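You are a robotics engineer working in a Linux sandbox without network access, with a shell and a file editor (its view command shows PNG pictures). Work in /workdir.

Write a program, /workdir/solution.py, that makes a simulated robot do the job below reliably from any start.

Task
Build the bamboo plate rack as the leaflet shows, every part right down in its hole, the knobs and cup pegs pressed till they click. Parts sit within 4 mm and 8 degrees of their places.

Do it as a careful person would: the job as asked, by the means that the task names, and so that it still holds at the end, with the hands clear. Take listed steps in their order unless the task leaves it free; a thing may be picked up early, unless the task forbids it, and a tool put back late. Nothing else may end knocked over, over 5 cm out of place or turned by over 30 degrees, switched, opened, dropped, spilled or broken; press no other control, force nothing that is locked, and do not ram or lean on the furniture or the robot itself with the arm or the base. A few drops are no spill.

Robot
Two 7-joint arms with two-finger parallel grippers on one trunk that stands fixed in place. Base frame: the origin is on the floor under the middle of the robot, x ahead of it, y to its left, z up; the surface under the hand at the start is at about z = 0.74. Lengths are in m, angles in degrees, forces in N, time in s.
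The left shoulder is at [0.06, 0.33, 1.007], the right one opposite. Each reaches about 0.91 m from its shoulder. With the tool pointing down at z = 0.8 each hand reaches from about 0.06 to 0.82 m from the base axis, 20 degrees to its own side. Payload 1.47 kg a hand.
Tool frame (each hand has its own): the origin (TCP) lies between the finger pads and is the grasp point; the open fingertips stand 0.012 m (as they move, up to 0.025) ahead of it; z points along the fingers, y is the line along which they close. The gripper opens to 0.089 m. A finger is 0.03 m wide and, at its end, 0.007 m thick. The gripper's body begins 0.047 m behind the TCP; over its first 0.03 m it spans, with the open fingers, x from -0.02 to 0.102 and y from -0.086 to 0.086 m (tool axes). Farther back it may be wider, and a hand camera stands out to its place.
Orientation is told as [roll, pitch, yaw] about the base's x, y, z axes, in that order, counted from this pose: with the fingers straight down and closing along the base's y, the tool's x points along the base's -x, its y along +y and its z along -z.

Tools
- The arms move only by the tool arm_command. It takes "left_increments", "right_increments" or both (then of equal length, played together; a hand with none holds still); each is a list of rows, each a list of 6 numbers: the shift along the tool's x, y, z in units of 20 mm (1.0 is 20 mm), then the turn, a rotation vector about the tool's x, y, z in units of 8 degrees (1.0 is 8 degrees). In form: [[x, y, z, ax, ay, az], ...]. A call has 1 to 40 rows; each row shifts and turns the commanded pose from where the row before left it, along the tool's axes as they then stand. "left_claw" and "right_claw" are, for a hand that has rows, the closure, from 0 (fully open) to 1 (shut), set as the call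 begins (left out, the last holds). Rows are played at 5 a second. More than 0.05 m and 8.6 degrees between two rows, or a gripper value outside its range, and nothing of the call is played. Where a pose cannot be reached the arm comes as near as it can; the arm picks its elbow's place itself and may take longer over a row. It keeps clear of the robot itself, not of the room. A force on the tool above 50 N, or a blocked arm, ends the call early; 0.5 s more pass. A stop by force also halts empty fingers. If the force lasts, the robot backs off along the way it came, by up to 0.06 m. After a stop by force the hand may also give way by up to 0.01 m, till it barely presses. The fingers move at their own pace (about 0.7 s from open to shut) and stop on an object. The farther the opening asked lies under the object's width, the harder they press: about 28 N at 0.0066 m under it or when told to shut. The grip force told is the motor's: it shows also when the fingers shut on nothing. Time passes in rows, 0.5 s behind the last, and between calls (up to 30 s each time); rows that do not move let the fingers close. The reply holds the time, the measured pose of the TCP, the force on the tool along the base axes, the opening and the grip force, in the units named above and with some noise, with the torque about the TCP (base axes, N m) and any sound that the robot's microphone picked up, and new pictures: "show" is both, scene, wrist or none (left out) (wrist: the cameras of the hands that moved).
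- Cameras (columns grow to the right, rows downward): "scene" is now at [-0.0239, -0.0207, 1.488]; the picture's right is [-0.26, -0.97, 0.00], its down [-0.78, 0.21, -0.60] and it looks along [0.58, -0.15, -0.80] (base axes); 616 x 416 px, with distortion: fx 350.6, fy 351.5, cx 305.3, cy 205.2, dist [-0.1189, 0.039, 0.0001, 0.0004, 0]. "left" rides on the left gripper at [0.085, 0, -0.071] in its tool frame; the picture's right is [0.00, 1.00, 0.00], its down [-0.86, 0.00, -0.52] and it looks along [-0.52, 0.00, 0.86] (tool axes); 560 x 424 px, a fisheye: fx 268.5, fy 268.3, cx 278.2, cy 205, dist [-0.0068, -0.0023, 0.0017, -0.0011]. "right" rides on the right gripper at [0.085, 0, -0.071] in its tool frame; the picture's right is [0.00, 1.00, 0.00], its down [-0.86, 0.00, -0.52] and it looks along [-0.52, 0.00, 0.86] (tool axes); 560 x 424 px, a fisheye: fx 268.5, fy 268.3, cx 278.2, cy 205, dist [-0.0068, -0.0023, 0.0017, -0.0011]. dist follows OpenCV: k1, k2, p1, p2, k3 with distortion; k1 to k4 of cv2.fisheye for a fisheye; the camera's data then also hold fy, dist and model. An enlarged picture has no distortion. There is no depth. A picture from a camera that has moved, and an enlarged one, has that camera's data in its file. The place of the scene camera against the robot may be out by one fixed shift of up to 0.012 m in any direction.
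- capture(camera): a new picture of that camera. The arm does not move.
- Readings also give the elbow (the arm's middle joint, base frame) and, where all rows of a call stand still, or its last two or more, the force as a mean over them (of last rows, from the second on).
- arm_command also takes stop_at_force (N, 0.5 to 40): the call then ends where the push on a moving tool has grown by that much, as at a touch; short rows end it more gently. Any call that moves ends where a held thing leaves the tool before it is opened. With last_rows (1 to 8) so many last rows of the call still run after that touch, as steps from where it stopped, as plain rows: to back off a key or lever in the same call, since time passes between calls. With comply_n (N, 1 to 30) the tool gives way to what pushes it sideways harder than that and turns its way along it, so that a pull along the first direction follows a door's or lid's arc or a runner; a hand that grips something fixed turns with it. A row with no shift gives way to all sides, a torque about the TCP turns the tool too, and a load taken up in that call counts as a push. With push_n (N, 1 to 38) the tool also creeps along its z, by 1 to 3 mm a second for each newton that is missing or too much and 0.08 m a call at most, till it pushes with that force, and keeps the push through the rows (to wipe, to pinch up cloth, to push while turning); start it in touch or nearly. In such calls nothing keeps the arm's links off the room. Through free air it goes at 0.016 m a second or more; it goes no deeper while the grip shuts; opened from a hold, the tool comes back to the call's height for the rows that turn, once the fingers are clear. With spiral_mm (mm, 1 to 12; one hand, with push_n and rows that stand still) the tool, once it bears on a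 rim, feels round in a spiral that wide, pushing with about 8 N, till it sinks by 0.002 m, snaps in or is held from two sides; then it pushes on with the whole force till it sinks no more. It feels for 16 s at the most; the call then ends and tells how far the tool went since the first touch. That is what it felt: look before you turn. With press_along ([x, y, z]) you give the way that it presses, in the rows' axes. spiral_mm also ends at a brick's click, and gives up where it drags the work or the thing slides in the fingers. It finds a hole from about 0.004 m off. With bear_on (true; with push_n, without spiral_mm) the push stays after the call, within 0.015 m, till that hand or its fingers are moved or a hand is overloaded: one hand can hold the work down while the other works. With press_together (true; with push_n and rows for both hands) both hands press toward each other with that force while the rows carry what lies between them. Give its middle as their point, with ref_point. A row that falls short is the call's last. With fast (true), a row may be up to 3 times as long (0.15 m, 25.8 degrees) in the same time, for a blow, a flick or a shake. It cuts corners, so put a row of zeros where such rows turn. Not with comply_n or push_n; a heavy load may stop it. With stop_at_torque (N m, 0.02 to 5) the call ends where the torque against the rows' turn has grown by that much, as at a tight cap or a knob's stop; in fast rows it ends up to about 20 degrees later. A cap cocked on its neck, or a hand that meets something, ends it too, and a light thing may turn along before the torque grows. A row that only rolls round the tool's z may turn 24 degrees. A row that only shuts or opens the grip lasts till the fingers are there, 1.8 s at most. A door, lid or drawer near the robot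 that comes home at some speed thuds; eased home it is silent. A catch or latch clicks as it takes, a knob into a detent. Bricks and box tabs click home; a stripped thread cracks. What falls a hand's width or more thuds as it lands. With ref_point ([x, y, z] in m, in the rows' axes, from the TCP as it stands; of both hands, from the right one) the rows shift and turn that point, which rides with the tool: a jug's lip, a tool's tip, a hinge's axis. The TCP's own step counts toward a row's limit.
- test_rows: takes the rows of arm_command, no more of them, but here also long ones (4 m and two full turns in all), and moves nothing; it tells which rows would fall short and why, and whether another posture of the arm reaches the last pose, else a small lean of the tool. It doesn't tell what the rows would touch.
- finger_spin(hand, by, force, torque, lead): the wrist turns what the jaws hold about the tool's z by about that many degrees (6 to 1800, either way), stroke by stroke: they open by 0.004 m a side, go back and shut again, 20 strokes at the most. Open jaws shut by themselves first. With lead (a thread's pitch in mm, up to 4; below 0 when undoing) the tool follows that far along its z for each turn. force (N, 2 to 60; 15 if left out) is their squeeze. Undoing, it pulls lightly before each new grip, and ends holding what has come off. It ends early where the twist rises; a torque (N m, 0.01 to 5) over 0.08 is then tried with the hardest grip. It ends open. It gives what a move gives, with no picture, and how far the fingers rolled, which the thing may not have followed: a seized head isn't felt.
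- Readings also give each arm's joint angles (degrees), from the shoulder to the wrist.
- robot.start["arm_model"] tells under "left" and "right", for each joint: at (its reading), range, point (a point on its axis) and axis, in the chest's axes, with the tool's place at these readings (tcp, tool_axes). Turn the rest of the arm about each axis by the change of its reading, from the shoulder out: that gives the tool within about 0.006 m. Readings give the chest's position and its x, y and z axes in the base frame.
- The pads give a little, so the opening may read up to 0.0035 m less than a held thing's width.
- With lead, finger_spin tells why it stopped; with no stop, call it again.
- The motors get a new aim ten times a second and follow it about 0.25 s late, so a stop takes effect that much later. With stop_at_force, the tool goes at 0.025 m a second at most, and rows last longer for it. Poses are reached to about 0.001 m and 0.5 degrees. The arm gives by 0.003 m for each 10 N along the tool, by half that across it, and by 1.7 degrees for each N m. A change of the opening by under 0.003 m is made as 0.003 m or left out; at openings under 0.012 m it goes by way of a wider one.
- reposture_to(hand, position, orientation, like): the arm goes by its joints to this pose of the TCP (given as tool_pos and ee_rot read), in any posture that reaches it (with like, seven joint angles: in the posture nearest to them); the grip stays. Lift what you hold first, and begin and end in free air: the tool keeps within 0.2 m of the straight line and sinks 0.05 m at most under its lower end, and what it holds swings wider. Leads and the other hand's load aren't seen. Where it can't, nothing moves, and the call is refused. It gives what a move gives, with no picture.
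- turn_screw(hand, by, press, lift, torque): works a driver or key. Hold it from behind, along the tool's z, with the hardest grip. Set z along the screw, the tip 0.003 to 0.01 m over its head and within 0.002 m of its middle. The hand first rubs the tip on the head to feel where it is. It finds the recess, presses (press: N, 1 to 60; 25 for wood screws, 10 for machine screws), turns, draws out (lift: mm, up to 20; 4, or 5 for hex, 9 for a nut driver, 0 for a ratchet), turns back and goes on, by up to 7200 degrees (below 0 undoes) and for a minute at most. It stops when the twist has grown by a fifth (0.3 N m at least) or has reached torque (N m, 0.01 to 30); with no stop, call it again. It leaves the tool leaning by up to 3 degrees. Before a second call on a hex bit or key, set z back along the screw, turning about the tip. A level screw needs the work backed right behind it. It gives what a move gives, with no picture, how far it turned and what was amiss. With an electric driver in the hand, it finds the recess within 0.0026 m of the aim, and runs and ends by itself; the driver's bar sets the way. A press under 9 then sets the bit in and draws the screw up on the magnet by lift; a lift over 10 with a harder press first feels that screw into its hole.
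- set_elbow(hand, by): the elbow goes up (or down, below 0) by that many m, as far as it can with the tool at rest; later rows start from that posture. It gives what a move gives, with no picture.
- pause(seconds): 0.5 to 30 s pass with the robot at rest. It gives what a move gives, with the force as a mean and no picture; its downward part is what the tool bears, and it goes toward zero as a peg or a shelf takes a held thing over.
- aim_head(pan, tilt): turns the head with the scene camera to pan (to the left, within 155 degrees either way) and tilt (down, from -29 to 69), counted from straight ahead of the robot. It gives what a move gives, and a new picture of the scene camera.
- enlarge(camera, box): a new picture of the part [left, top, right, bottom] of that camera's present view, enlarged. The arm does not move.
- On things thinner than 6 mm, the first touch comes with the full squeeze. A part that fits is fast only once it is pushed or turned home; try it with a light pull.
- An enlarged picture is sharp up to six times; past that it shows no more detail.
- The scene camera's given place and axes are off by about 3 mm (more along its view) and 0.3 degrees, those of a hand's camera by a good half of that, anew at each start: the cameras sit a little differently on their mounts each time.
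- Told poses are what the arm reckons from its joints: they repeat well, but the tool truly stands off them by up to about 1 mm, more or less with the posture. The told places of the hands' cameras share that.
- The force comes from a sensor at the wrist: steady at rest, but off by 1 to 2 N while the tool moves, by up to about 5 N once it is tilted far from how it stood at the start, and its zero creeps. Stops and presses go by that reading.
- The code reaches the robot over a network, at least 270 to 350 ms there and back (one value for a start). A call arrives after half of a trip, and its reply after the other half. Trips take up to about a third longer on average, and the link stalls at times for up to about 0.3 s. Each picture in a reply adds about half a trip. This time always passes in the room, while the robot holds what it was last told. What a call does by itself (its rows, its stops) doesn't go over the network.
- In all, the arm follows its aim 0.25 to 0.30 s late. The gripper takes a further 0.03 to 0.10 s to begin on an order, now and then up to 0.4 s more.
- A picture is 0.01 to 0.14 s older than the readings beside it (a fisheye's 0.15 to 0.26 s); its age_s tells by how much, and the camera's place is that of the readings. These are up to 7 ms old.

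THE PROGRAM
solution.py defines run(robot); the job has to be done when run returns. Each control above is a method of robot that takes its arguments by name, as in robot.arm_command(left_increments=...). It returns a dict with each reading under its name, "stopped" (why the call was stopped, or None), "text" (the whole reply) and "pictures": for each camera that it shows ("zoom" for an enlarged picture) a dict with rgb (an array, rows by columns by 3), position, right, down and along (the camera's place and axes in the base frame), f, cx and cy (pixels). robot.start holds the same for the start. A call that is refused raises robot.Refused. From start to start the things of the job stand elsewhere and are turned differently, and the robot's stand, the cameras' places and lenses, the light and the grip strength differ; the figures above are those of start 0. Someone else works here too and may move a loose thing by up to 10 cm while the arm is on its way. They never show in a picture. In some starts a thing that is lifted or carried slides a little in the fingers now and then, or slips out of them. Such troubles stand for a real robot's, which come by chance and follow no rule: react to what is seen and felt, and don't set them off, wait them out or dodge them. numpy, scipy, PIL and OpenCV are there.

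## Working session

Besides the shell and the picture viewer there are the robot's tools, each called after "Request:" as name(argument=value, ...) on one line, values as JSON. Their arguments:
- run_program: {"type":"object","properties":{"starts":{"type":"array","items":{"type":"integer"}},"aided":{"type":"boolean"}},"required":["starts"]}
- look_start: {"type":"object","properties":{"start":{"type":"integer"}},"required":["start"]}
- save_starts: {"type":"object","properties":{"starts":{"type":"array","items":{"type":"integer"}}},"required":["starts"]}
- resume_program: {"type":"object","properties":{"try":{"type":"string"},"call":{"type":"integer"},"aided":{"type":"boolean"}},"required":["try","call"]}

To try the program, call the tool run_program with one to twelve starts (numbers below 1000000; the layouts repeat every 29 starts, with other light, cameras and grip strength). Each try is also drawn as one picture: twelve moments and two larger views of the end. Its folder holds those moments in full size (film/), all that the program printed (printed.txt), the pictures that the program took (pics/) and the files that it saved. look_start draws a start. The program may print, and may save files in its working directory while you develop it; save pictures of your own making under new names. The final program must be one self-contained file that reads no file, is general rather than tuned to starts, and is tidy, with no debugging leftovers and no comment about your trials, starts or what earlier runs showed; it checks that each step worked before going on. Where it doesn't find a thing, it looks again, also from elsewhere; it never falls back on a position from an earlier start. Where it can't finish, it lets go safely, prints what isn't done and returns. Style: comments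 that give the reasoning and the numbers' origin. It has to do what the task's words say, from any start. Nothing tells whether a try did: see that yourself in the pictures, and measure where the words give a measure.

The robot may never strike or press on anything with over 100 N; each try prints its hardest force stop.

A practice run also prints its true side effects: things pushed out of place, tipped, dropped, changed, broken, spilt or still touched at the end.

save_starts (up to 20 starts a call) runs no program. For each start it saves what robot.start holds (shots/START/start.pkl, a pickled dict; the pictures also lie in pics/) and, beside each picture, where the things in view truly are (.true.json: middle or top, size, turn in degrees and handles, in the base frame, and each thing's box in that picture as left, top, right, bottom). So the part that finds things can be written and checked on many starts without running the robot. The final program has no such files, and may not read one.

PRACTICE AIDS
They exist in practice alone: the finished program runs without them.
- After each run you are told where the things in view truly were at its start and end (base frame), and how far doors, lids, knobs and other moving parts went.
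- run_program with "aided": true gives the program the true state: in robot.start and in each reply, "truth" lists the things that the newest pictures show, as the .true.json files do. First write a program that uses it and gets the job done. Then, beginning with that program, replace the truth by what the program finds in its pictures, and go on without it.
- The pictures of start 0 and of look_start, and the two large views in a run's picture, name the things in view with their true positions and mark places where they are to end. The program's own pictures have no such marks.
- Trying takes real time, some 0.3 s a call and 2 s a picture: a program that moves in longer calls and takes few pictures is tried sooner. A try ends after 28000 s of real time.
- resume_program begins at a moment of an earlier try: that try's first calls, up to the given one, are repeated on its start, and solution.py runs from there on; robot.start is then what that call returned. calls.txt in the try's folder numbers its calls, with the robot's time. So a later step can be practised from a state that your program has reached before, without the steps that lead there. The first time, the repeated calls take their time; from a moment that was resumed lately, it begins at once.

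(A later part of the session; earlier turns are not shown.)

Request:
run_program(starts=[90,91,92,93,94,95,96,97,98,99,100,101])

```text
start 90: the program ran to its end; ended at 958 s after 452 calls; force stops 0; side effects: none; picture: runs/049_start90/film.png
truly, at the start (base frame, m): plate rack frame middle [0.55, -0.032, 0.758], turned -94.0 degrees; plate hoop middle [0.547, 0.294, 0.791], turned -8.0 degrees; plate hoop middle [0.586, 0.289, 0.791], turned -8.0 degrees; plate hoop middle [0.626, 0.283, 0.791], turned -8.0 degrees; plate hoop middle [0.666, 0.278, 0.791], turned -8.0 degrees; plate hoop middle [0.705, 0.272, 0.791], turned -8.0 degrees; plate hoop middle [0.745, 0.267, 0.791], turned -8.0 degrees; plate hoop middle [0.784, 0.261, 0.791], turned -8.0 degrees; cup rail middle [0.401, 0.01, 0.748], turned -94.0 degrees; rack post middle [0.65, -0.307, 0.813], turned -98.0 degrees; rack post middle [0.642, -0.367, 0.813], turned -98.0 degrees; spoon pot middle [0.438, -0.375, 0.782], turned -98.0 degrees; post knob middle [0.435, -0.243, 0.751], turned -22.0 degrees; post knob middle [0.408, -0.311, 0.751], turned -146.0 degrees; cup peg middle [0.591, -0.299, 0.787], turned -98.0 degrees; cup peg middle [0.583, -0.359, 0.787], turned -98.0 degrees
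truly, at the end (base frame, m): plate rack frame middle [0.55, -0.032, 0.758], turned -94.0 degrees; plate hoop middle [0.516, -0.1, 0.807], turned -94.0 degrees; plate hoop middle [0.518, -0.066, 0.807], turned -94.0 degrees; plate hoop middle [0.521, -0.028, 0.807], turned 86.0 degrees; plate hoop middle [0.523, 0.008, 0.807], turned -94.0 degrees; plate hoop middle [0.526, 0.044, 0.807], turned -94.0 degrees; plate hoop middle [0.529, 0.08, 0.807], turned -94.0 degrees; plate hoop middle [0.531, 0.116, 0.807], turned -94.0 degrees; cup rail middle [0.622, -0.038, 0.876], turned -94.0 degrees; rack post middle [0.611, -0.188, 0.825], turned -152.0 degrees; rack post middle [0.633, 0.112, 0.825], turned -122.0 degrees; spoon pot middle [0.512, -0.158, 0.802], turned -12.0 degrees; post knob middle [0.633, 0.112, 0.895], turned -55.0 degrees; post knob middle [0.611, -0.188, 0.895], turned -61.0 degrees; cup peg middle [0.62, -0.069, 0.911], turned -92.0 degrees; cup peg middle [0.616, -0.131, 0.911], turned -92.0 degrees
Trying again: the cup rail isn't where it was.
The rack is built.

start 91: the program ran to its end; ended at 893 s after 436 calls; force stops 0; side effects: none; picture: runs/049_start91/film.png
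truly, at the start (base frame, m): plate rack frame middle [0.526, -0.104, 0.758], turned -83.0 degrees; plate hoop middle [0.383, 0.195, 0.791], turned -6.0 degrees; plate hoop middle [0.423, 0.191, 0.791], turned -6.0 degrees; plate hoop middle [0.463, 0.187, 0.791], turned -6.0 degrees; plate hoop middle [0.502, 0.183, 0.791], turned -6.0 degrees; plate hoop middle [0.542, 0.178, 0.791], turned -6.0 degrees; plate hoop middle [0.582, 0.174, 0.791], turned -6.0 degrees; plate hoop middle [0.622, 0.17, 0.791], turned -6.0 degrees; cup rail middle [0.365, -0.13, 0.748], turned -90.0 degrees; rack post middle [0.624, -0.397, 0.813], turned -104.0 degrees; rack post middle [0.609, -0.455, 0.813], turned -104.0 degrees; spoon pot middle [0.362, -0.393, 0.782], turned 90.0 degrees; post knob middle [0.428, -0.322, 0.751], turned 179.0 degrees; post knob middle [0.422, -0.482, 0.751], turned 68.0 degrees; cup peg middle [0.566, -0.382, 0.787], turned -104.0 degrees; cup peg middle [0.551, -0.44, 0.787], turned -104.0 degrees
truly, at the end (base frame, m): plate rack frame middle [0.525, -0.104, 0.758], turned -83.0 degrees; plate hoop middle [0.504, -0.177, 0.807], turned -83.0 degrees; plate hoop middle [0.5, -0.141, 0.807], turned -83.0 degrees; plate hoop middle [0.495, -0.105, 0.807], turned -83.0 degrees; plate hoop middle [0.491, -0.072, 0.807], turned -83.0 degrees; plate hoop middle [0.486, -0.034, 0.807], turned -83.0 degrees; plate hoop middle [0.478, 0.038, 0.807], turned 97.0 degrees; plate hoop middle [0.482, 0.002, 0.807], turned 97.0 degrees; cup rail middle [0.597, -0.096, 0.876], turned -83.0 degrees; rack post middle [0.615, -0.244, 0.825], turned -157.0 degrees; rack post middle [0.578, 0.053, 0.825], turned -67.0 degrees; spoon pot middle [0.511, -0.234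, 0.802], turned -84.0 degrees; post knob middle [0.615, -0.244, 0.895], turned 126.0 degrees; post knob middle [0.578, 0.053, 0.895], turned 167.0 degrees; cup peg middle [0.601, -0.126, 0.911], turned -97.0 degrees; cup peg middle [0.608, -0.188, 0.911], turned -96.0 degrees
The rack is built.

start 92: the program ran to its end; ended at 841 s after 438 calls; force stops 0; side effects: none; picture: runs/049_start92/film.png
truly, at the start (base frame, m): plate rack frame middle [0.543, -0.031, 0.758], turned -85.0 degrees; plate hoop middle [0.46, 0.298, 0.791], turned -5.0 degrees; plate hoop middle [0.499, 0.295, 0.791], turned -5.0 degrees; plate hoop middle [0.539, 0.292, 0.791], turned -5.0 degrees; plate hoop middle [0.579, 0.288, 0.791], turned -5.0 degrees; plate hoop middle [0.619, 0.285, 0.791], turned -5.0 degrees; plate hoop middle [0.659, 0.281, 0.791], turned -5.0 degrees; plate hoop middle [0.699, 0.278, 0.791], turned -5.0 degrees; cup rail middle [0.387, -0.011, 0.748], turned -92.0 degrees; rack post middle [0.6, -0.255, 0.813], turned -90.0 degrees; rack post middle [0.6, -0.315, 0.813], turned -90.0 degrees; spoon pot middle [0.43, -0.424, 0.782], turned 35.0 degrees; post knob middle [0.378, -0.238, 0.751], turned 43.0 degrees; post knob middle [0.329, -0.294, 0.751], turned -38.0 degrees; cup peg middle [0.54, -0.255, 0.787], turned -90.0 degrees; cup peg middle [0.54, -0.315, 0.787], turned -90.0 degrees
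truly, at the end (base frame, m): plate rack frame middle [0.544, -0.031, 0.758], turned -85.0 degrees; plate hoop middle [0.52, -0.103, 0.807], turned -85.0 degrees; plate hoop middle [0.517, -0.067, 0.807], turned -85.0 degrees; plate hoop middle [0.514, -0.031, 0.807], turned -85.0 degrees; plate hoop middle [0.51, 0.004, 0.807], turned -85.0 degrees; plate hoop middle [0.507, 0.04, 0.807], turned -85.0 degrees; plate hoop middle [0.504, 0.076, 0.807], turned -85.0 degrees; plate hoop middle [0.5, 0.112, 0.807], turned -85.0 degrees; cup rail middle [0.615, -0.025, 0.876], turned -85.0 degrees; rack post middle [0.629, -0.174, 0.825], turned -83.0 degrees; rack post middle [0.601, 0.125, 0.825], turned -67.0 degrees; spoon pot middle [0.526, -0.16, 0.802], turned 85.0 degrees; post knob middle [0.601, 0.125, 0.895], turned 169.0 degrees; post knob middle [0.629, -0.174, 0.895], turned 97.0 degrees; cup peg middle [0.618, -0.056, 0.911], turned -83.0 degrees; cup peg middle [0.624, -0.118, 0.911], turned -97.0 degrees
The rack is built.

start 93: the program ran to its end; ended at 883 s after 431 calls; force stops 0; side effects: none; picture: runs/049_start93/film.png
truly, at the start (base frame, m): plate rack frame middle [0.541, -0.033, 0.758], turned -96.0 degrees; plate hoop middle [0.447, 0.271, 0.791], turned 0.0 degrees; plate hoop middle [0.487, 0.271, 0.791], turned 0.0 degrees; plate hoop middle [0.527, 0.271, 0.791], turned 0.0 degrees; plate hoop middle [0.567, 0.271, 0.791], turned 0.0 degrees; plate hoop middle [0.607, 0.271, 0.791], turned 0.0 degrees; plate hoop middle [0.647, 0.272, 0.791], turned 0.0 degrees; plate hoop middle [0.687, 0.272, 0.791], turned 0.0 degrees; cup rail middle [0.344, -0.035, 0.748], turned -91.0 degrees; rack post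 middle [0.605, -0.259, 0.813], turned -86.0 degrees; rack post middle [0.61, -0.319, 0.813], turned -86.0 degrees; spoon pot middle [0.537, -0.427, 0.782], turned -68.0 degrees; post knob middle [0.404, -0.199, 0.751], turned 178.0 degrees; post knob middle [0.375, -0.348, 0.751], turned -8.0 degrees; cup peg middle [0.545, -0.263, 0.787], turned -86.0 degrees; cup peg middle [0.55, -0.323, 0.787], turned -86.0 degrees
truly, at the end (base frame, m): plate rack frame middle [0.541, -0.033, 0.758], turned -96.0 degrees; plate hoop middle [0.504, -0.1, 0.807], turned 84.0 degrees; plate hoop middle [0.507, -0.064, 0.807], turned -96.0 degrees; plate hoop middle [0.511, -0.028, 0.807], turned -96.0 degrees; plate hoop middle [0.515, 0.008, 0.807], turned -96.0 degrees; plate hoop middle [0.519, 0.044, 0.807], turned 84.0 degrees; plate hoop middle [0.523, 0.079, 0.807], turned -96.0 degrees; plate hoop middle [0.526, 0.115, 0.807], turned -96.0 degrees; cup rail middle [0.612, -0.042, 0.876], turned -96.0 degrees; rack post middle [0.628, 0.107, 0.825], turned -38.0 degrees; rack post middle [0.596, -0.191, 0.825], turned -143.0 degrees; spoon pot middle [0.498, -0.157, 0.802], turned -29.0 degrees; post knob middle [0.596, -0.191, 0.895], turned -24.0 degrees; post knob middle [0.628, 0.107, 0.895], turned 107.0 degrees; cup peg middle [0.602, -0.135, 0.911], turned -98.0 degrees; cup peg middle [0.609, -0.073, 0.911], turned 22.0 degrees
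The rack is built.

start 94: the program ran to its end; ended at 936 s after 454 calls; force stops 0; side effects: none; picture: runs/049_start94/film.png
truly, at the start (base frame, m): plate rack frame middle [0.594, 0.024, 0.758], turned -93.0 degrees; plate hoop middle [0.389, 0.328, 0.791], turned -2.0 degrees; plate hoop middle [0.429, 0.327, 0.791], turned -2.0 degrees; plate hoop middle [0.469, 0.326, 0.791], turned -2.0 degrees; plate hoop middle [0.509, 0.325, 0.791], turned -2.0 degrees; plate hoop middle [0.549, 0.324, 0.791], turned -2.0 degrees; plate hoop middle [0.589, 0.323, 0.791], turned -2.0 degrees; plate hoop middle [0.629, 0.322, 0.791], turned -2.0 degrees; cup rail middle [0.44, 0.041, 0.748], turned -94.0 degrees; rack post middle [0.662, -0.231, 0.813], turned -99.0 degrees; rack post middle [0.652, -0.29, 0.813], turned -99.0 degrees; spoon pot middle [0.439, -0.423, 0.782], turned 95.0 degrees; post knob middle [0.435, -0.194, 0.751], turned 77.0 degrees; post knob middle [0.425, -0.355, 0.751], turned -36.0 degrees; cup peg middle [0.603, -0.221, 0.787], turned -99.0 degrees; cup peg middle [0.593, -0.28, 0.787], turned -99.0 degrees
truly, at the end (base frame, m): plate rack frame middle [0.594, 0.024, 0.758], turned -93.0 degrees; plate hoop middle [0.56, -0.044, 0.807], turned 87.0 degrees; plate hoop middle [0.562, -0.01, 0.807], turned -93.0 degrees; plate hoop middle [0.564, 0.027, 0.807], turned 87.0 degrees; plate hoop middle [0.566, 0.063, 0.807], turned 87.0 degrees; plate hoop middle [0.569, 0.1, 0.807], turned 87.0 degrees; plate hoop middle [0.572, 0.171, 0.807], turned 87.0 degrees; plate hoop middle [0.57, 0.136, 0.807], turned 87.0 degrees; cup rail middle [0.666, 0.019, 0.876], turned -93.0 degrees; rack post middle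 [0.657, -0.13, 0.825], turned -93.0 degrees; rack post middle [0.674, 0.169, 0.825], turned -78.0 degrees; spoon pot middle [0.557, -0.102, 0.802], turned 137.0 degrees; post knob middle [0.674, 0.169, 0.895], turned -151.0 degrees; post knob middle [0.657, -0.13, 0.895], turned 5.0 degrees; cup peg middle [0.664, -0.012, 0.911], turned -93.0 degrees; cup peg middle [0.66, -0.074, 0.911], turned -93.0 degrees
The rack is built.

start 95: the program ran to its end; ended at 1217 s after 539 calls; force stops 0; side effects: none; picture: runs/049_start95/film.png
truly, at the start (base frame, m): plate rack frame middle [0.502, -0.004, 0.758], turned -86.0 degrees; plate hoop middle [0.478, 0.251, 0.791], turned -1.0 degrees; plate hoop middle [0.518, 0.25, 0.791], turned -1.0 degrees; plate hoop middle [0.558, 0.249, 0.791], turned -1.0 degrees; plate hoop middle [0.598, 0.248, 0.791], turned -1.0 degrees; plate hoop middle [0.638, 0.247, 0.791], turned -1.0 degrees; plate hoop middle [0.678, 0.246, 0.791], turned -1.0 degrees; plate hoop middle [0.718, 0.245, 0.791], turned -1.0 degrees; cup rail middle [0.361, -0.043, 0.748], turned -88.0 degrees; rack post middle [0.573, -0.289, 0.813], turned -85.0 degrees; rack post middle [0.578, -0.349, 0.813], turned -85.0 degrees; spoon pot middle [0.49, -0.477, 0.782], turned 9.0 degrees; post knob middle [0.356, -0.291, 0.751], turned 178.0 degrees; post knob middle [0.382, -0.377, 0.751], turned -70.0 degrees; cup peg middle [0.513, -0.295, 0.787], turned -85.0 degrees; cup peg middle [0.518, -0.354, 0.787], turned -85.0 degrees
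truly, at the end (base frame, m): plate rack frame middle [0.502, -0.004, 0.758], turned -86.0 degrees; plate hoop middle [0.477, -0.076, 0.807], turned 94.0 degrees; plate hoop middle [0.475, -0.04, 0.807], turned -86.0 degrees; plate hoop middle [0.472, -0.004, 0.807], turned -86.0 degrees; plate hoop middle [0.47, 0.032, 0.807], turned -86.0 degrees; plate hoop middle [0.468, 0.068, 0.807], turned -86.0 degrees; plate hoop middle [0.465, 0.104, 0.807], turned -86.0 degrees; plate hoop middle [0.463, 0.139, 0.807], turned -86.0 degrees; cup rail middle [0.574, 0.0, 0.876], turned -86.0 degrees; rack post middle [0.564, 0.15, 0.825], turned 21.0 degrees; rack post middle [0.584, -0.149, 0.825], turned 3.0 degrees; spoon pot middle [0.481, -0.134, 0.802], turned 31.0 degrees; post knob middle [0.584, -0.149, 0.895], turned 50.0 degrees; post knob middle [0.564, 0.15, 0.895], turned -95.0 degrees; cup peg middle [0.581, -0.093, 0.911], turned 33.0 degrees; cup peg middle [0.576, -0.031, 0.911], turned 33.0 degrees
Trying again: the knob isn't where it was.
Trying again: the hoop isn't right down.
Trying again: the hoop isn't where it was.
Trying again: the pot has slipped out of the fingers.
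The rack is built.

start 96: the program ran to its end; ended at 892 s after 446 calls; force stops 0; side effects: none; picture: runs/049_start96/film.png
truly, at the start (base frame, m): plate rack frame middle [0.449, -0.003, 0.758], turned -86.0 degrees; plate hoop middle [0.34, 0.284, 0.791], turned 5.0 degrees; plate hoop middle [0.38, 0.287, 0.791], turned 5.0 degrees; plate hoop middle [0.419, 0.291, 0.791], turned 5.0 degrees; plate hoop middle [0.459, 0.294, 0.791], turned 5.0 degrees; plate hoop middle [0.499, 0.298, 0.791], turned 5.0 degrees; plate hoop middle [0.539, 0.301, 0.791], turned 5.0 degrees; plate hoop middle [0.579, 0.304, 0.791], turned 5.0 degrees; cup rail middle [0.275, -0.012, 0.748], turned -105.0 degrees; rack post middle [0.471, -0.242, 0.813], turned -94.0 degrees; rack post middle [0.467, -0.302, 0.813], turned -94.0 degrees; spoon pot middle [0.346, -0.481, 0.782], turned 153.0 degrees; post knob middle [0.283, -0.237, 0.751], turned -5.0 degrees; post knob middle [0.372, -0.382, 0.751], turned -161.0 degrees; cup peg middle [0.411, -0.238, 0.787], turned -94.0 degrees; cup peg middle [0.407, -0.298, 0.787], turned -94.0 degrees
truly, at the end (base frame, m): plate rack frame middle [0.449, -0.003, 0.758], turned -86.0 degrees; plate hoop middle [0.424, -0.075, 0.807], turned 94.0 degrees; plate hoop middle [0.421, -0.039, 0.807], turned -86.0 degrees; plate hoop middle [0.419, -0.003, 0.807], turned -86.0 degrees; plate hoop middle [0.417, 0.033, 0.807], turned -86.0 degrees; plate hoop middle [0.414, 0.069, 0.807], turned -87.0 degrees; plate hoop middle [0.411, 0.105, 0.807], turned -86.0 degrees; plate hoop middle [0.409, 0.141, 0.807], turned -86.0 degrees; cup rail middle [0.52, 0.001, 0.876], turned -86.0 degrees; rack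 post middle [0.53, -0.149, 0.825], turned -148.0 degrees; rack post middle [0.511, 0.151, 0.825], turned -58.0 degrees; spoon pot middle [0.428, -0.133, 0.802], turned -26.0 degrees; post knob middle [0.53, -0.149, 0.895], turned -18.0 degrees; post knob middle [0.511, 0.151, 0.895], turned 174.0 degrees; cup peg middle [0.523, -0.03, 0.911], turned -88.0 degrees; cup peg middle [0.519, 0.031, 0.911], turned -133.0 degrees
Trying again: the pot isn't where it was.
The rack is built.

start 97: the program ran to its end; ended at 969 s after 467 calls; force stops 0; side effects: none; picture: runs/049_start97/film.png
truly, at the start (base frame, m): plate rack frame middle [0.575, 0.015, 0.758], turned -87.0 degrees; plate hoop middle [0.482, 0.302, 0.791], turned 9.0 degrees; plate hoop middle [0.522, 0.308, 0.791], turned 9.0 degrees; plate hoop middle [0.562, 0.314, 0.791], turned 9.0 degrees; plate hoop middle [0.601, 0.32, 0.791], turned 9.0 degrees; plate hoop middle [0.641, 0.326, 0.791], turned 9.0 degrees; plate hoop middle [0.68, 0.332, 0.791], turned 9.0 degrees; plate hoop middle [0.72, 0.339, 0.791], turned 9.0 degrees; cup rail middle [0.406, 0.034, 0.748], turned -84.0 degrees; rack post middle [0.65, -0.205, 0.813], turned -90.0 degrees; rack post middle [0.65, -0.265, 0.813], turned -90.0 degrees; spoon pot middle [0.433, -0.354, 0.782], turned -40.0 degrees; post knob middle [0.398, -0.191, 0.751], turned 70.0 degrees; post knob middle [0.433, -0.257, 0.751], turned 14.0 degrees; cup peg middle [0.59, -0.205, 0.787], turned -90.0 degrees; cup peg middle [0.59, -0.265, 0.787], turned -90.0 degrees
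truly, at the end (base frame, m): plate rack frame middle [0.575, 0.015, 0.758], turned -87.0 degrees; plate hoop middle [0.548, -0.057, 0.807], turned 93.0 degrees; plate hoop middle [0.547, -0.021, 0.807], turned -87.0 degrees; plate hoop middle [0.544, 0.015, 0.807], turned -87.0 degrees; plate hoop middle [0.543, 0.051, 0.807], turned -87.0 degrees; plate hoop middle [0.541, 0.087, 0.807], turned -87.0 degrees; plate hoop middle [0.539, 0.123, 0.807], turned -87.0 degrees; plate hoop middle [0.537, 0.159, 0.807], turned -87.0 degrees; cup rail middle [0.647, 0.018, 0.876], turned -87.0 degrees; rack post middle [0.655, -0.131, 0.825], turned -82.0 degrees; rack post middle [0.638, 0.168, 0.825], turned -67.0 degrees; spoon pot middle [0.552, -0.115, 0.802], turned 56.0 degrees; post knob middle [0.638, 0.168, 0.895], turned -149.0 degrees; post knob middle [0.655, -0.131, 0.895], turned -43.0 degrees; cup peg middle [0.648, -0.013, 0.911], turned -83.0 degrees; cup peg middle [0.652, -0.074, 0.911], turned -83.0 degrees
The rack is built.

start 98: the program ran to its end; ended at 730 s after 348 calls; force stops 0; side effects: pr knob0 on the floor; picture: runs/049_start98/film.png
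truly, at the start (base frame, m): plate rack frame middle [0.537, -0.017, 0.758], turned -93.0 degrees; plate hoop middle [0.394, 0.259, 0.791], turned 8.0 degrees; plate hoop middle [0.433, 0.265, 0.791], turned 8.0 degrees; plate hoop middle [0.473, 0.271, 0.791], turned 8.0 degrees; plate hoop middle [0.512, 0.277, 0.791], turned 8.0 degrees; plate hoop middle [0.552, 0.282, 0.791], turned 8.0 degrees; plate hoop middle [0.592, 0.288, 0.791], turned 8.0 degrees; plate hoop middle [0.631, 0.294, 0.791], turned 8.0 degrees; cup rail middle [0.361, 0.022, 0.748], turned -73.0 degrees; rack post middle [0.557, -0.266, 0.813], turned -72.0 degrees; rack post middle [0.576, -0.323, 0.813], turned -72.0 degrees; spoon pot middle [0.344, -0.311, 0.782], turned 107.0 degrees; post knob middle [0.334, -0.203, 0.751], turned -49.0 degrees; post knob middle [0.415, -0.43, 0.751], turned 71.0 degrees; cup peg middle [0.5, -0.284, 0.787], turned -72.0 degrees; cup peg middle [0.518, -0.342, 0.787], turned -72.0 degrees
truly, at the end (base frame, m): plate rack frame middle [0.537, -0.017, 0.758], turned -93.0 degrees; plate hoop middle [0.394, 0.259, 0.791], turned 8.0 degrees; plate hoop middle [0.433, 0.265, 0.791], turned 8.0 degrees; plate hoop middle [0.473, 0.271, 0.791], turned 8.0 degrees; plate hoop middle [0.512, 0.277, 0.791], turned 8.0 degrees; plate hoop middle [0.552, 0.282, 0.791], turned 8.0 degrees; plate hoop middle [0.592, 0.288, 0.791], turned 8.0 degrees; plate hoop middle [0.631, 0.294, 0.791], turned 8.0 degrees; cup rail middle [0.61, -0.021, 0.876], turned -94.0 degrees; rack post middle [0.618, 0.128, 0.825], turned -21.0 degrees; rack post middle [0.6, -0.171, 0.825], turned -121.0 degrees; spoon pot middle [0.344, -0.311, 0.782], turned 107.0 degrees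; post knob middle [0.618, 0.128, 0.895], turned 57.0 degrees; cup peg middle [0.5, -0.284, 0.787], turned -72.0 degrees; cup peg middle [0.518, -0.342, 0.787], turned -72.0 degrees; cup peg middle [0.443, -0.302, 0.787], turned -72.0 degrees
Trying again: the knob has slipped out of the fingers.
Trying again: the fallen knob can't be found.
Stopped: the fallen knob can't be found.
Not fitted: knob, cup peg, cup peg, cup peg, cup peg, hoop, hoop, hoop, hoop, hoop, hoop, hoop, pot

start 99: the program ran to its end; ended at 1010 s after 489 calls; force stops 0; side effects: none; picture: runs/049_start99/film.png
truly, at the start (base frame, m): plate rack frame middle [0.502, -0.093, 0.758], turned -86.0 degrees; plate hoop middle [0.364, 0.17, 0.791], turned -3.0 degrees; plate hoop middle [0.404, 0.168, 0.791], turned -3.0 degrees; plate hoop middle [0.444, 0.167, 0.791], turned -3.0 degrees; plate hoop middle [0.484, 0.165, 0.791], turned -3.0 degrees; plate hoop middle [0.524, 0.163, 0.791], turned -3.0 degrees; plate hoop middle [0.564, 0.161, 0.791], turned -3.0 degrees; plate hoop middle [0.604, 0.16, 0.791], turned -3.0 degrees; cup rail middle [0.295, -0.159, 0.748], turned -85.0 degrees; rack post middle [0.545, -0.382, 0.813], turned -76.0 degrees; rack post middle [0.56, -0.44, 0.813], turned -76.0 degrees; spoon pot middle [0.699, -0.462, 0.782], turned -77.0 degrees; post knob middle [0.416, -0.312, 0.751], turned 31.0 degrees; post knob middle [0.361, -0.457, 0.751], turned -31.0 degrees; cup peg middle [0.487, -0.397, 0.787], turned -76.0 degrees; cup peg middle [0.502, -0.455, 0.787], turned -76.0 degrees
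truly, at the end (base frame, m): plate rack frame middle [0.502, -0.093, 0.758], turned -86.0 degrees; plate hoop middle [0.477, -0.165, 0.807], turned -86.0 degrees; plate hoop middle [0.474, -0.129, 0.807], turned -86.0 degrees; plate hoop middle [0.471, -0.095, 0.807], turned -86.0 degrees; plate hoop middle [0.469, -0.057, 0.807], turned -86.0 degrees; plate hoop middle [0.466, -0.023, 0.807], turned -86.0 degrees; plate hoop middle [0.463, 0.015, 0.807], turned 94.0 degrees; plate hoop middle [0.461, 0.05, 0.807], turned -86.0 degrees; cup rail middle [0.574, -0.087, 0.876], turned -86.0 degrees; rack post middle [0.585, -0.237, 0.825], turned -127.0 degrees; rack post middle [0.562, 0.062, 0.825], turned -24.0 degrees; spoon pot middle [0.481, -0.222, 0.802], turned -73.0 degrees; post knob middle [0.562, 0.062, 0.895], turned -10.0 degrees; post knob middle [0.585, -0.237, 0.895], turned 49.0 degrees; cup peg middle [0.581, -0.18, 0.911], turned -36.0 degrees; cup peg middle [0.576, -0.118, 0.911], turned 23.0 degrees
Trying again: the cup rail has slipped out of the fingers.
The rack is built.

start 100: the program ran to its end; ended at 886 s after 435 calls; force stops 0; side effects: none; picture: runs/049_start100/film.png
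truly, at the start (base frame, m): plate rack frame middle [0.59, -0.026, 0.758], turned -98.0 degrees; plate hoop middle [0.454, 0.23, 0.791], turned 12.0 degrees; plate hoop middle [0.493, 0.238, 0.791], turned 12.0 degrees; plate hoop middle [0.532, 0.246, 0.791], turned 12.0 degrees; plate hoop middle [0.572, 0.254, 0.791], turned 12.0 degrees; plate hoop middle [0.611, 0.262, 0.791], turned 12.0 degrees; plate hoop middle [0.65, 0.27, 0.791], turned 12.0 degrees; plate hoop middle [0.689, 0.279, 0.791], turned 12.0 degrees; cup rail middle [0.435, -0.047, 0.748], turned -93.0 degrees; rack post middle [0.655, -0.266, 0.813], turned -93.0 degrees; rack post middle [0.653, -0.326, 0.813], turned -93.0 degrees; spoon pot middle [0.479, -0.48, 0.782], turned -135.0 degrees; post knob middle [0.403, -0.259, 0.751], turned 38.0 degrees; post knob middle [0.48, -0.409, 0.751], turned -132.0 degrees; cup peg middle [0.595, -0.264, 0.787], turned -93.0 degrees; cup peg middle [0.593, -0.324, 0.787], turned -93.0 degrees
truly, at the end (base frame, m): plate rack frame middle [0.59, -0.026, 0.758], turned -98.0 degrees; plate hoop middle [0.552, -0.091, 0.807], turned -98.0 degrees; plate hoop middle [0.556, -0.055, 0.807], turned -97.0 degrees; plate hoop middle [0.561, -0.019, 0.807], turned -98.0 degrees; plate hoop middle [0.566, 0.016, 0.807], turned 82.0 degrees; plate hoop middle [0.571, 0.052, 0.807], turned 82.0 degrees; plate hoop middle [0.575, 0.086, 0.807], turned -98.0 degrees; plate hoop middle [0.58, 0.123, 0.807], turned -98.0 degrees; cup rail middle [0.662, -0.035, 0.876], turned -97.0 degrees; rack post middle [0.642, -0.184, 0.825], turned -85.0 degrees; rack post middle [0.681, 0.113, 0.825], turned -86.0 degrees; spoon pot middle [0.544, -0.149, 0.802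], turned -37.0 degrees; post knob middle [0.681, 0.113, 0.895], turned -166.0 degrees; post knob middle [0.642, -0.184, 0.895], turned -21.0 degrees; cup peg middle [0.666, -0.005, 0.911], turned -100.0 degrees; cup peg middle [0.65, -0.127, 0.911], turned -100.0 degrees
The rack is built.

start 101: the program ran to its end; ended at 1100 s after 500 calls; force stops 0; side effects: none; picture: runs/049_start101/film.png
truly, at the start (base frame, m): plate rack frame middle [0.564, -0.098, 0.758], turned -97.0 degrees; plate hoop middle [0.395, 0.199, 0.791], turned -4.0 degrees; plate hoop middle [0.435, 0.196, 0.791], turned -4.0 degrees; plate hoop middle [0.475, 0.193, 0.791], turned -4.0 degrees; plate hoop middle [0.515, 0.191, 0.791], turned -4.0 degrees; plate hoop middle [0.555, 0.188, 0.791], turned -4.0 degrees; plate hoop middle [0.595, 0.185, 0.791], turned -4.0 degrees; plate hoop middle [0.635, 0.182, 0.791], turned -4.0 degrees; cup rail middle [0.415, -0.151, 0.748], turned -91.0 degrees; rack post middle [0.643, -0.4, 0.813], turned -92.0 degrees; rack post middle [0.641, -0.46, 0.813], turned -92.0 degrees; spoon pot middle [0.427, -0.502, 0.782], turned -150.0 degrees; post knob middle [0.561, -0.334, 0.751], turned 77.0 degrees; post knob middle [0.489, -0.325, 0.751], turned -78.0 degrees; cup peg middle [0.583, -0.398, 0.787], turned -92.0 degrees; cup peg middle [0.581, -0.457, 0.787], turned -92.0 degrees
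truly, at the end (base frame, m): plate rack frame middle [0.563, -0.098, 0.758], turned -97.0 degrees; plate hoop middle [0.525, -0.163, 0.807], turned -96.0 degrees; plate hoop middle [0.529, -0.128, 0.807], turned 83.0 degrees; plate hoop middle [0.533, -0.092, 0.807], turned -97.0 degrees; plate hoop middle [0.537, -0.056, 0.807], turned -97.0 degrees; plate hoop middle [0.542, -0.02, 0.807], turned -97.0 degrees; plate hoop middle [0.545, 0.015, 0.807], turned -97.0 degrees; plate hoop middle [0.55, 0.051, 0.807], turned -97.0 degrees; cup rail middle [0.634, -0.106, 0.876], turned -97.0 degrees; rack post middle [0.651, 0.043, 0.825], turned -52.0 degrees; rack post middle [0.617, -0.255, 0.825], turned -67.0 degrees; spoon pot middle [0.518, -0.221, 0.802], turned -97.0 degrees; post knob middle [0.617, -0.255, 0.895], turned 145.0 degrees; post knob middle [0.651, 0.043, 0.895], turned 21.0 degrees; cup peg middle [0.623, -0.198, 0.911], turned 23.0 degrees; cup peg middle [0.638, -0.075, 0.911], turned 23.0 degrees
Trying again: the hoop has slipped out of the fingers.
The rack is built.
```

View /workdir/runs/049_start98/film.png

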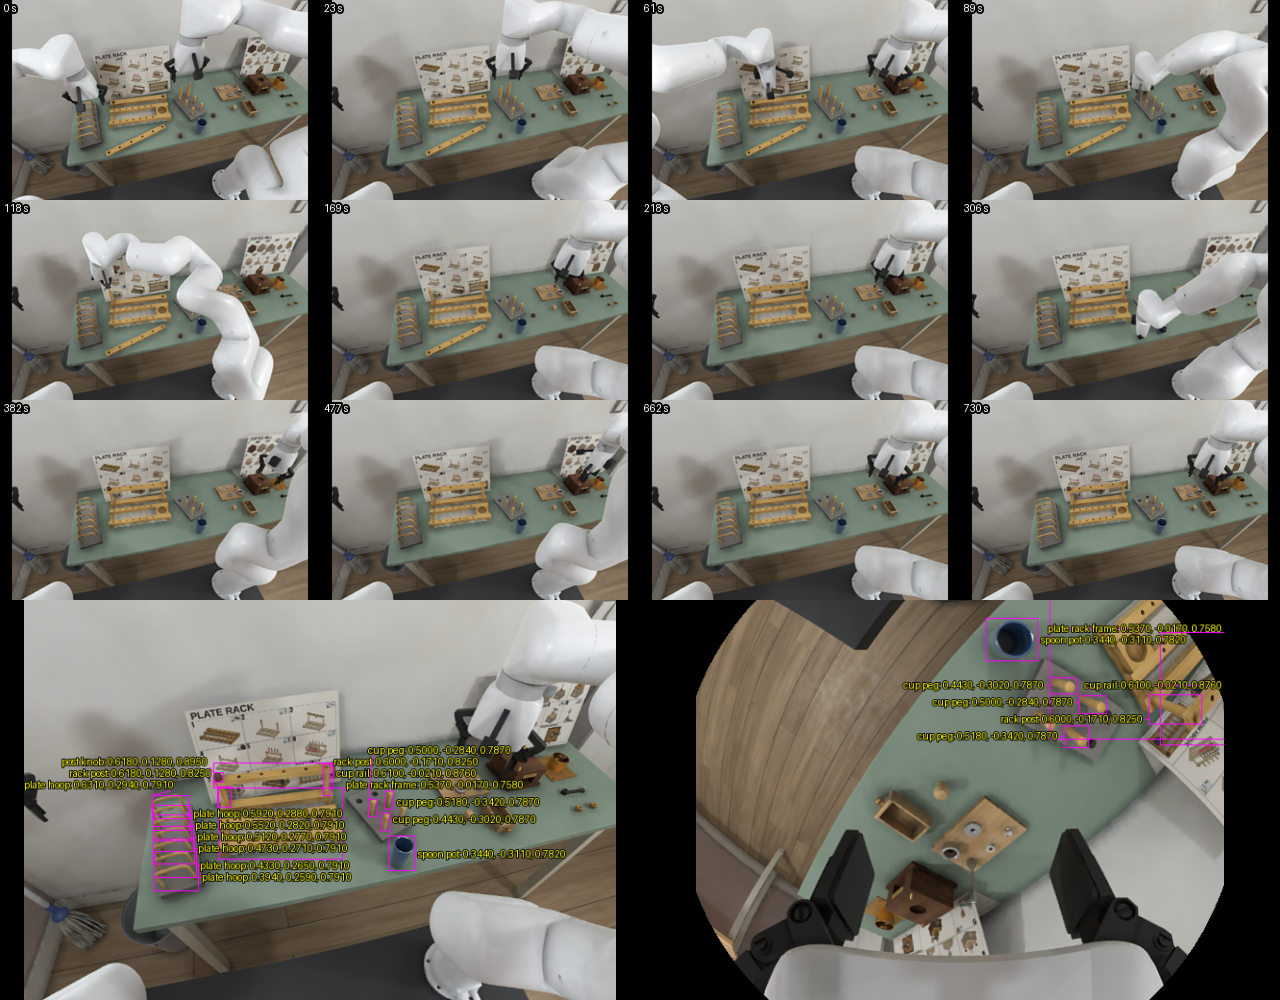

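```bash
cd /workdir && ls runs/049_start98 runs/049_start98/film; ls runs/049_start98/pics | tail -60 | tr '\n' ' '; echo; wc runs/049_start98/calls.txt; cut -c1-220 runs/049_start98/calls.txt | sed -n 85,135p
```

```text
runs/049_start98:
calls.txt
film
film.png
pics
printed.txt
solution.py

runs/049_start98/film:
00_0s.png
01_23s.png
02_61s.png
03_89s.png
04_118s.png
05_169s.png
06_218s.png
07_306s.png
08_382s.png
09_477s.png
10_662s.png
11_730s.png
285_right.json 285_right.png 288_right.json 288_right.png 291_zoom.json 291_zoom.png 294_zoom.json 294_zoom.png 298_zoom.json 298_zoom.png 303_left.json 303_left.png 306_left.json 306_left.png 312_right.json 312_right.png 315_right.json 315_right.png 318_zoom.json 318_zoom.png 321_zoom.json 321_zoom.png 324_zoom.json 324_zoom.png 330_left.json 330_left.png 333_left.json 333_left.png 338_right.json 338_right.png 341_right.json 341_right.png 345_zoom.json 345_zoom.png 348_zoom.json 348_zoom.png 351_zoom.json 351_zoom.png 356_left.json 356_left.png 359_left.json 359_left.png 365_right.json 365_right.png 368_right.json 368_right.png 371_zoom.json 371_zoom.png 374_zoom.json 374_zoom.png 377_zoom.json 377_zoom.png 383_left.json 383_left.png 386_left.json 386_left.png 391_right.json 391_right.png 394_right.json 394_right.png 
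 348 1392 7958 runs/049_start98/calls.txt
85 183.9 s arm_command
86 185.4 s arm_command
87 186.7 s arm_command
88 188.1 s reposture_to
89 190.3 s reposture_to
90 191.9 s arm_command
91 192.3 s enlarge
92 194.0 s arm_command
93 194.5 s enlarge
94 196.2 s arm_command
95 201.4 s arm_command
96 203.1 s arm_command
97 205.2 s arm_command
98 205.6 s enlarge
99 218.1 s reposture_to
100 219.6 s arm_command
101 225.7 s reposture_to
102 227.3 s arm_command
103 227.8 s enlarge
104 229.1 s arm_command
105 231.1 s arm_command
106 233.0 s arm_command
107 234.6 s arm_command
108 238.0 s arm_command
109 241.6 s reposture_to
110 245.3 s reposture_to
111 246.9 s arm_command
112 247.4 s enlarge
113 249.1 s arm_command
114 249.5 s enlarge
115 252.3 s arm_command
116 255.8 s arm_command
117 256.2 s enlarge
118 258.5 s arm_command
119 260.9 s arm_command
120 261.4 s enlarge
121 264.2 s arm_command
122 265.8 s arm_command
123 270.2 s arm_command
124 271.7 s arm_command
125 273.2 s arm_command
126 274.8 s arm_command
127 276.4 s arm_command
128 277.9 s arm_command
129 279.5 s arm_command
130 281.0 s arm_command
131 282.9 s arm_command
132 284.5 s arm_command
133 289.4 s arm_command
134 296.1 s reposture_to
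135 298.6 s arm_command
```

```bash
cd /workdir && cat runs/049_start98/printed.txt | head; sed -n 133,165p runs/049_start98/calls.txt; ls runs/049_start98/pics | grep png | sed -n 30,75p | tr '\n' ' '
```

```text
Trying again: the knob has slipped out of the fingers.
Trying again: the fallen knob can't be found.
Stopped: the fallen knob can't be found.
Not fitted: knob, cup peg, cup peg, cup peg, cup peg, hoop, hoop, hoop, hoop, hoop, hoop, hoop, pot
133 289.4 s arm_command
134 296.1 s reposture_to
135 298.6 s arm_command
136 299.1 s enlarge
137 300.5 s arm_command
138 302.6 s arm_command
139 304.3 s arm_command
140 305.7 s arm_command
141 307.1 s arm_command
142 308.9 s reposture_to
143 310.4 s arm_command
144 312.2 s arm_command
145 313.6 s arm_command
146 320.4 s reposture_to
147 322.4 s arm_command
148 322.8 s enlarge
149 325.8 s reposture_to
150 327.3 s arm_command
151 327.7 s enlarge
152 330.7 s reposture_to
153 332.3 s arm_command
154 332.7 s enlarge
155 342.3 s reposture_to
156 343.9 s arm_command
157 345.3 s reposture_to
158 347.2 s arm_command
159 347.6 s capture
160 350.5 s reposture_to
161 352.8 s arm_command
162 353.2 s capture
163 355.6 s reposture_to
164 357.1 s arm_command
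165 358.2 s reposture_to
151_zoom.png 169_zoom.png 183_zoom.png 186_zoom.png 189_zoom.png 195_left.png 198_left.png 203_right.png 207_right.png 210_zoom.png 213_zoom.png 216_zoom.png 222_left.png 225_left.png 231_right.png 234_right.png 237_zoom.png 241_zoom.png 244_zoom.png 249_left.png 253_left.png 258_right.png 261_right.png 264_zoom.png 268_zoom.png 271_zoom.png 276_left.png 280_left.png 285_right.png 288_right.png 291_zoom.png 294_zoom.png 298_zoom.png 303_left.png 306_left.png 312_right.png 315_right.png 318_zoom.png 321_zoom.png 324_zoom.png 330_left.png 333_left.png 338_right.png 341_right.png 345_zoom.png 348_zoom.png 
```

```bash
cd /workdir && cat src/c_hand.py
```

```text
# ----------------------------------------------------------------------------
# The hands
# ----------------------------------------------------------------------------

WIDE_OPEN = 88.7 * MM
STILL = [0.0] * 6


class Trouble(Exception):
    """A step went wrong; `thing`, if given, has to be looked for again."""

    def __init__(self, text, thing=None):
        super().__init__(text)
        self.thing = thing


def tool(x=0.0, y=0.0, z=0.0, yaw=0.0, tilt=0.0, roll=0.0):
    """A tool pose. With all angles 0 the fingers point down and the camera is on the
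    robot's side of them; tilt points the fingers away from the camera."""
    return pose(x, y, z, yaw, -tilt, roll) @ np.diag([-1.0, 1, -1, 1])


def fingertip(opening):
    """How far the fingertips stand ahead of the TCP: they swing on links, from 12 mm when
    wide open to 24.5 mm when nearly shut."""
    return 24.5 * MM - 12.5 * MM * ((opening - 8 * MM) / (WIDE_OPEN - 8 * MM)) ** 2


def hand_boxes(opening):
    """The hand as boxes (low and high corner) in the tool frame, measured in side views."""
    half, tip = opening / 2 / MM, fingertip(opening) / MM
    finger = [((-16, half, tip - 14), (16, half + 8, tip)),
              ((-16, half, tip - 36), (16, half + 14, tip - 14)),
              ((-16, half + 3, -20), (16, half + 14, tip - 36)),        # set back behind the pad
              ((-14, half + 3, -42), (14, half + 32, -18)),             # knuckle
              ((-14, half + 3, -80), (14, min(half + 52, 90), -38))]    # links
    mirrored = [((a[0], -b[1], a[2]), (b[0], -a[1], b[2])) for a, b in finger]
    body = [((-24, -53, -65), (31, 53, -47)), ((-38, -53, -160), (38, 53, -65)),
            ((72, -15, -103), (112, 15, -66)),                          # camera
            ((-58, -15, -135), (90, 15, -85)),                          # its strut, and a block behind
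            ((-60, -60, -300), (60, 60, -160))]                         # wrist
    return np.array(finger + mirrored + body) * MM


def box_gaps(boxes, points):
    """Distance of each point from the nearest box."""
    outside = np.maximum(np.maximum(boxes[:, 0] - points[:, None], points[:, None] - boxes[:, 1]), 0)
    return np.sqrt((outside ** 2).sum(axis=2).min(axis=1))


def clearance(T, opening, balls, load=None):
    """The least gap, up to 30 mm, between the balls and a hand at T with the balls `load` in it."""
    local = apply(inv(T), balls[:, :3])
    near = (np.abs(local - [0.025, 0, -0.135]) < balls[:, 3:] + [0.12, 0.12, 0.195]).all(axis=1)
    gap = np.min(box_gaps(hand_boxes(opening), local[near]) - balls[near, 3], initial=30 * MM)
    if load is not None:
        bounds = np.array([[load[:, :3].min(axis=0), load[:, :3].max(axis=0)]])
        near = box_gaps(bounds, local) < balls[:, 3] + load[:, 3].max() + 30 * MM
        gap = min(gap, gap_between(np.c_[local, balls[:, 3]][near], load))
    return gap


def lowest(T, opening):
    """Height of the lowest corner of a hand at T."""
    return T[2, 3] + (hand_boxes(opening) * T[2, :3]).min(axis=1).sum(axis=1).min()


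class Arm:
    """The arm's joints, from the model that the robot gives.

    Left to itself the arm lets its elbow wander with every long turn of the hand, till a joint
    meets its stop. So long ways go by the joints, between postures with the elbow straight up.
    """

    def __init__(self, model, chest):
        self.at, self.range = np.array(model["at"]) * DEG, np.array(model["range"]) * DEG
        self.points, self.axes = np.array(model["point"]) + chest, unit(np.array(model["axis"]))
        self.crosses = np.array([np.cross(np.eye(3), axis) for axis in self.axes])
        self.tool = np.eye(4)
        self.tool[:3] = np.array([*model["tool_axes"], np.add(model["tcp"], chest)]).T
        self.shoulder = self.points[0]
        self.base = chain([*self.shoulder[:2], TABLE], self.shoulder, 0.09)     # the column under it, as balls

    def forward(self, joints):
        """The tool's pose, and a point on each joint's axis and that axis."""
        T, points, axes = np.eye(4), [], []
        for point, axis, cross, angle in zip(self.points, self.axes, self.crosses, joints - self.at):
            points.append(apply(T, point))
            axes.append(T[:3, :3] @ axis)
            link = np.eye(4)
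            link[:3, :3] += np.sin(angle) * cross + (1 - np.cos(angle)) * cross @ cross
            link[:3, 3] = point - link[:3, :3] @ point
            T = T @ link
        return T @ self.tool, np.array(points), np.array(axes)

    def posture(self, T, near=None):
        """Joint angles for the pose T, or None: those reached from the posture `near`, or else those
        with the third joint, which swings the elbow aside, at 0."""
        free = (np.arange(7) != 2) | (near is not None)
        if near is None:
            near = np.array([0, 0, 0, 100, 0, 80, 0]) * DEG
            offset = T[:3, 3] - 0.25 * T[:3, 2] - self.shoulder
            near[0] = np.arctan2(offset[1], offset[0]) * self.axes[0, 2]
            start, _, axes = self.forward(near)
            near[6] = yaw_of(T @ inv(start)) * axes[6, 2]
        joints = near.copy()
        for _ in range(15):
            now, points, axes = self.forward(joints)
            error = np.r_[T[:3, 3] - now[:3, 3], untwist(T @ inv(now))[3:]]
            if np.abs(error).max() < 0.3 * MM:
                if not free.all():        # a new posture may take the last joint either way round
                    joints[6] = (joints[6] + np.pi) % (2 * np.pi) - np.pi
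                apart = np.linalg.norm(points[5] - self.shoulder * [1, -1, 1]) > 0.35     # from the other arm
                return joints if apart and self.slack(joints) > 0 and self.stretch(joints) < 0.644 else None
            jacobian = np.c_[np.cross(axes, now[:3, 3] - points), axes].T[:, free]
            step = np.linalg.solve(jacobian.T @ jacobian + 1e-5 * np.eye(free.sum()), jacobian.T @ error)
            joints[free] += step / max(np.abs(step).max() / 0.5, 1)
        return None

    def follows(self, poses):
        """Whether rows can lead through poses that are 5 degrees apart. Near a straight wrist they
        can't: its joints then whirl round, and into their stops."""
        joints = self.posture(poses[0])
        for T in poses:
            before, joints = joints, self.posture(T, joints)
            if joints is None or self.slack(joints) < 12 * DEG or np.abs(joints - before).max() > 10 * DEG:
                return False
        return True

    def slack(self, joints):
        """The least angle that a joint has left to its stop."""
        return np.minimum(joints - self.range[:, 0], self.range[:, 1] - joints).min()

    def stretch(self, joints):
        """From shoulder to wrist; with the arm straight it is 0.65 m."""
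        return np.linalg.norm(self.forward(joints)[1][5] - self.shoulder)

    def sweep(self, start, goal):
        """Tool poses, about 15 mm apart, as the joints go evenly from one posture to another."""
        count = int(np.abs((goal - start) * [0.7, 0.7, 0.4, 0.5, 0.3, 0.3, 0.11]).sum() / (20 * MM)) + 2
        return [self.forward(joints)[0] for joints in np.linspace(start, goal, count)]


class Hand:
    """One arm with its gripper and camera.

    The robot takes steps from the pose it was last told, so that pose is tracked in `aim`.
    """

    def __init__(self, robot, side):
        self.robot, self.side, self.reply = robot, side, robot.start
        self.sign = 1 if side == "left" else -1
        self.arm = Arm(robot.start["arm_model"][side], robot.start["chest position"])
        self.aim = self.now
        self.lens = {k: v for k, v in robot.start["pictures"][side].items() if k != "rgb"}
        self.mount = inv(self.now) @ View(robot.start["pictures"][side]).told
        self.correction = np.eye(4)       # of the camera's told pose; see Job.calibrate
        self.claw = 0.0
        self.clicked = False              # whether a click was heard since this was last cleared
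        self.load = None                  # the part that is held,
        self.held = None                  # its pose in the tool frame,
        self.source = None                # its pose over the place that it was taken from,
        self.width = None                 # and its width between the pads

    @property
    def now(self):
        roll, pitch, yaw = np.array(self.reply[self.side + "_ee_rot"]) * DEG
        return tool(*self.reply[self.side + "_tool_pos"], yaw, -pitch, roll)

    @property
    def joints(self):
        return np.array(self.reply[self.side + "_joint angles"]) * DEG

    @property
    def opening(self):
        return self.reply[self.side + "_width"]

    def holds(self):
        """The opening may read up to 3.5 mm under a held thing's width."""
        return -4.5 * MM < self.opening - self.width < 3.5 * MM

    def note(self, reply):
        self.reply = reply
        self.clicked |= "snap" in reply["text"]
        if self.load is not None and not self.holds():
            part, self.load, self.aim = self.load, None, self.now
            self.play([STILL] * 3)        # or the robot would end the next move for the lost part
            if self.opening > 3 * MM:     # it still hangs on somehow, so set it down
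                self.feel(moved(self.aim, z=TABLE - lowest(self.aim, self.opening)), 3)
            self.grip(max(self.width, self.opening + 5 * MM))
            part.come_loose(self.now @ self.held)
            raise Trouble(f"the {part.name} has slipped out of the fingers", part)

    def rows(self, goals, step):
        """The robot's rows (units of 20 mm and 8 degrees) straight from `aim` through the goals."""
        poses = [self.aim]
        for goal in goals:
            start = poses[-1]
            way = untwist(inv(start) @ goal)
            count = max(np.linalg.norm(way[:3]) / step, np.linalg.norm(way[3:]) / (5 * DEG), 1e-3)
            poses += [start @ twist(share * way) for share in span(0, 1, 1 / count)[1:]]
        return [(untwist(inv(a) @ b) / np.repeat([20 * MM, 8 * DEG], 3)).tolist() for a, b in zip(poses, poses[1:])]

    def play(self, rows, **options):
        options.update({self.side + "_increments": rows, self.side + "_claw": self.claw})
        self.note(self.robot.arm_command(**options))
        if "out of reach" in self.reply["text"]:
            self.aim = self.now
            raise Trouble(f"the {self.side} arm can't reach its goal")
        return self.reply["stopped"]

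    def arrive(self, goal):
        """Checks the end of a move. The arm lands within about 1 mm, but after a hard press its
        aim may be up to 6 mm off the one that is tracked here."""
        miss = untwist(inv(goal) @ self.now)
        self.aim = goal
        if self.reply["stopped"] or np.linalg.norm(miss[:3]) > 12 * MM or np.linalg.norm(miss[3:]) > 4 * DEG:
            self.aim = self.now
            raise Trouble(f"the {self.side} hand fell short of its goal ({self.reply['stopped']})")

    def move(self, *goals, step=30 * MM, settle=0):
        """Straight through free air. Two rows to settle bring the arm to rest for a picture."""
        rows = self.rows(goals, step) + [STILL] * settle
        any(self.play(rows[k:k + 40]) for k in range(0, len(rows), 40))
        self.arrive(goals[-1])

    def land(self, goal):
        """Straight to rest at goal, in free air, where the reading shows what the aim truly is."""
        self.move(goal, settle=2)
        if np.linalg.norm((self.now - goal)[:3, 3]) > 1.5 * MM:
            self.aim = self.now
            self.move(goal, settle=2)

    def swing(self, goal, joints):
        """To goal by the joints."""
        angles = Rotation.from_matrix((goal @ inv(tool()))[:3, :3]).as_euler("xyz", degrees=True)
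        try:
            self.note(self.robot.reposture_to(hand=self.side, position=goal[:3, 3].tolist(),
                                              orientation=angles.tolist(), like=(joints / DEG).tolist()))
        except self.robot.Refused:        # then the same way in two halves, or a short way by rows
            if np.abs(joints - self.joints).max() > 40 * DEG:
                half = (joints + self.joints) / 2
                self.swing(self.arm.forward(half)[0], half)
                self.swing(goal, joints)
            else:
                self.move(*self.arm.sweep(self.joints, joints)[1:-1], goal)
        self.arrive(goal)

    def raise_elbow(self):
        """Brings the elbow back up where rows have let it wander aside."""
        if abs(self.joints[2]) > 25 * DEG:
            self.note(self.robot.set_elbow(hand=self.side, by=0.3))

    def feel(self, goal, force, step=2 * MM):
        """Straight toward goal till the push has grown by `force`; tells whether it did.

        The arm stops 0.25 s late and gives 0.3 mm a newton: at 2 mm a row that adds 8 N.
        """
        start, rows = self.aim, self.rows([goal], step)
        touched = any(self.play(rows[k:k + 40], stop_at_force=force) for k in range(0, len(rows), 40))
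        self.aim = goal
        if touched:                       # the aim then stays on the line, level with the tool
            along = unit(goal[:3, 3] - start[:3, 3])
            self.aim = moved(goal, *along * ((self.now[:3, 3] - goal[:3, 3]) @ along))
        return touched

    def spiral(self, width):
        """From a touch on a rim, feels round for the hole and sinks into it."""
        self.play([STILL] * 2, push_n=9, spiral_mm=width / MM, press_along=(-self.aim[2, :3]).tolist())
        self.aim = self.now
        if not self.reply["stopped"]:     # it still pushes; a stop by force makes it ease off
            self.feel(moved(self.aim, z=-20 * MM), 2)

    def press(self, line, force, done):
        """Pushes straight down from a touch till `done()` or till the push reaches `force`.

        The arm yields by 0.7 mm a newton, and a third as much outward, which would tip a post
        over. So it presses by small steps, and each brings the tool back over the pose `line`.
        """
        inward = unit(self.arm.shoulder[:2] - line[:2, 3])
        idle = self.reply[self.side + "_force"][2]
        for _ in range(20):
            if done() or self.reply[self.side + "_force"][2] - idle > force:
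                break
            drift = untwist(inv(moved(line, z=self.now[2, 3] - line[2, 3])) @ self.now)
            goal = moved(self.aim @ twist(-0.7 * drift), *inward * 0.8 * MM, -2.5 * MM)
            if self.play(self.rows([goal], 5 * MM) + [STILL] * 2):
                self.aim = self.now
                break
            self.aim = goal
        self.move(moved(line, z=self.now[2, 3] - line[2, 3]), step=5 * MM, settle=1)

    def set_opening(self, opening):
        """Takes effect with the next move."""
        self.claw = float(np.clip(1 - opening / WIDE_OPEN, 0, 1))

    def grip(self, opening):
        self.set_opening(opening)
        self.play([STILL] * 3)

    def look(self):
        return View(self.robot.capture(camera=self.side)["pictures"][self.side], self.correction)

    def zoom(self, points):
        """An enlarged picture that takes in the points, as far as the camera sees them."""
        pixels = to_pixels(self.lens, apply(inv(self.now @ self.mount @ self.correction), points))
        size = np.array([560, 424])
        low, high = np.clip(pixels.min(axis=0), 0, size), np.clip(pixels.max(axis=0), 0, size)
        half = int(np.clip((high - low).max() / 2 + 8, 45, 150))
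        u, v = np.clip((low + high) / 2, half, size - half).astype(int).tolist()
        reply = self.robot.enlarge(camera=self.side, box=[u - half, v - half, u + half, v + half])
        return View(reply["pictures"]["zoom"], self.correction)
```

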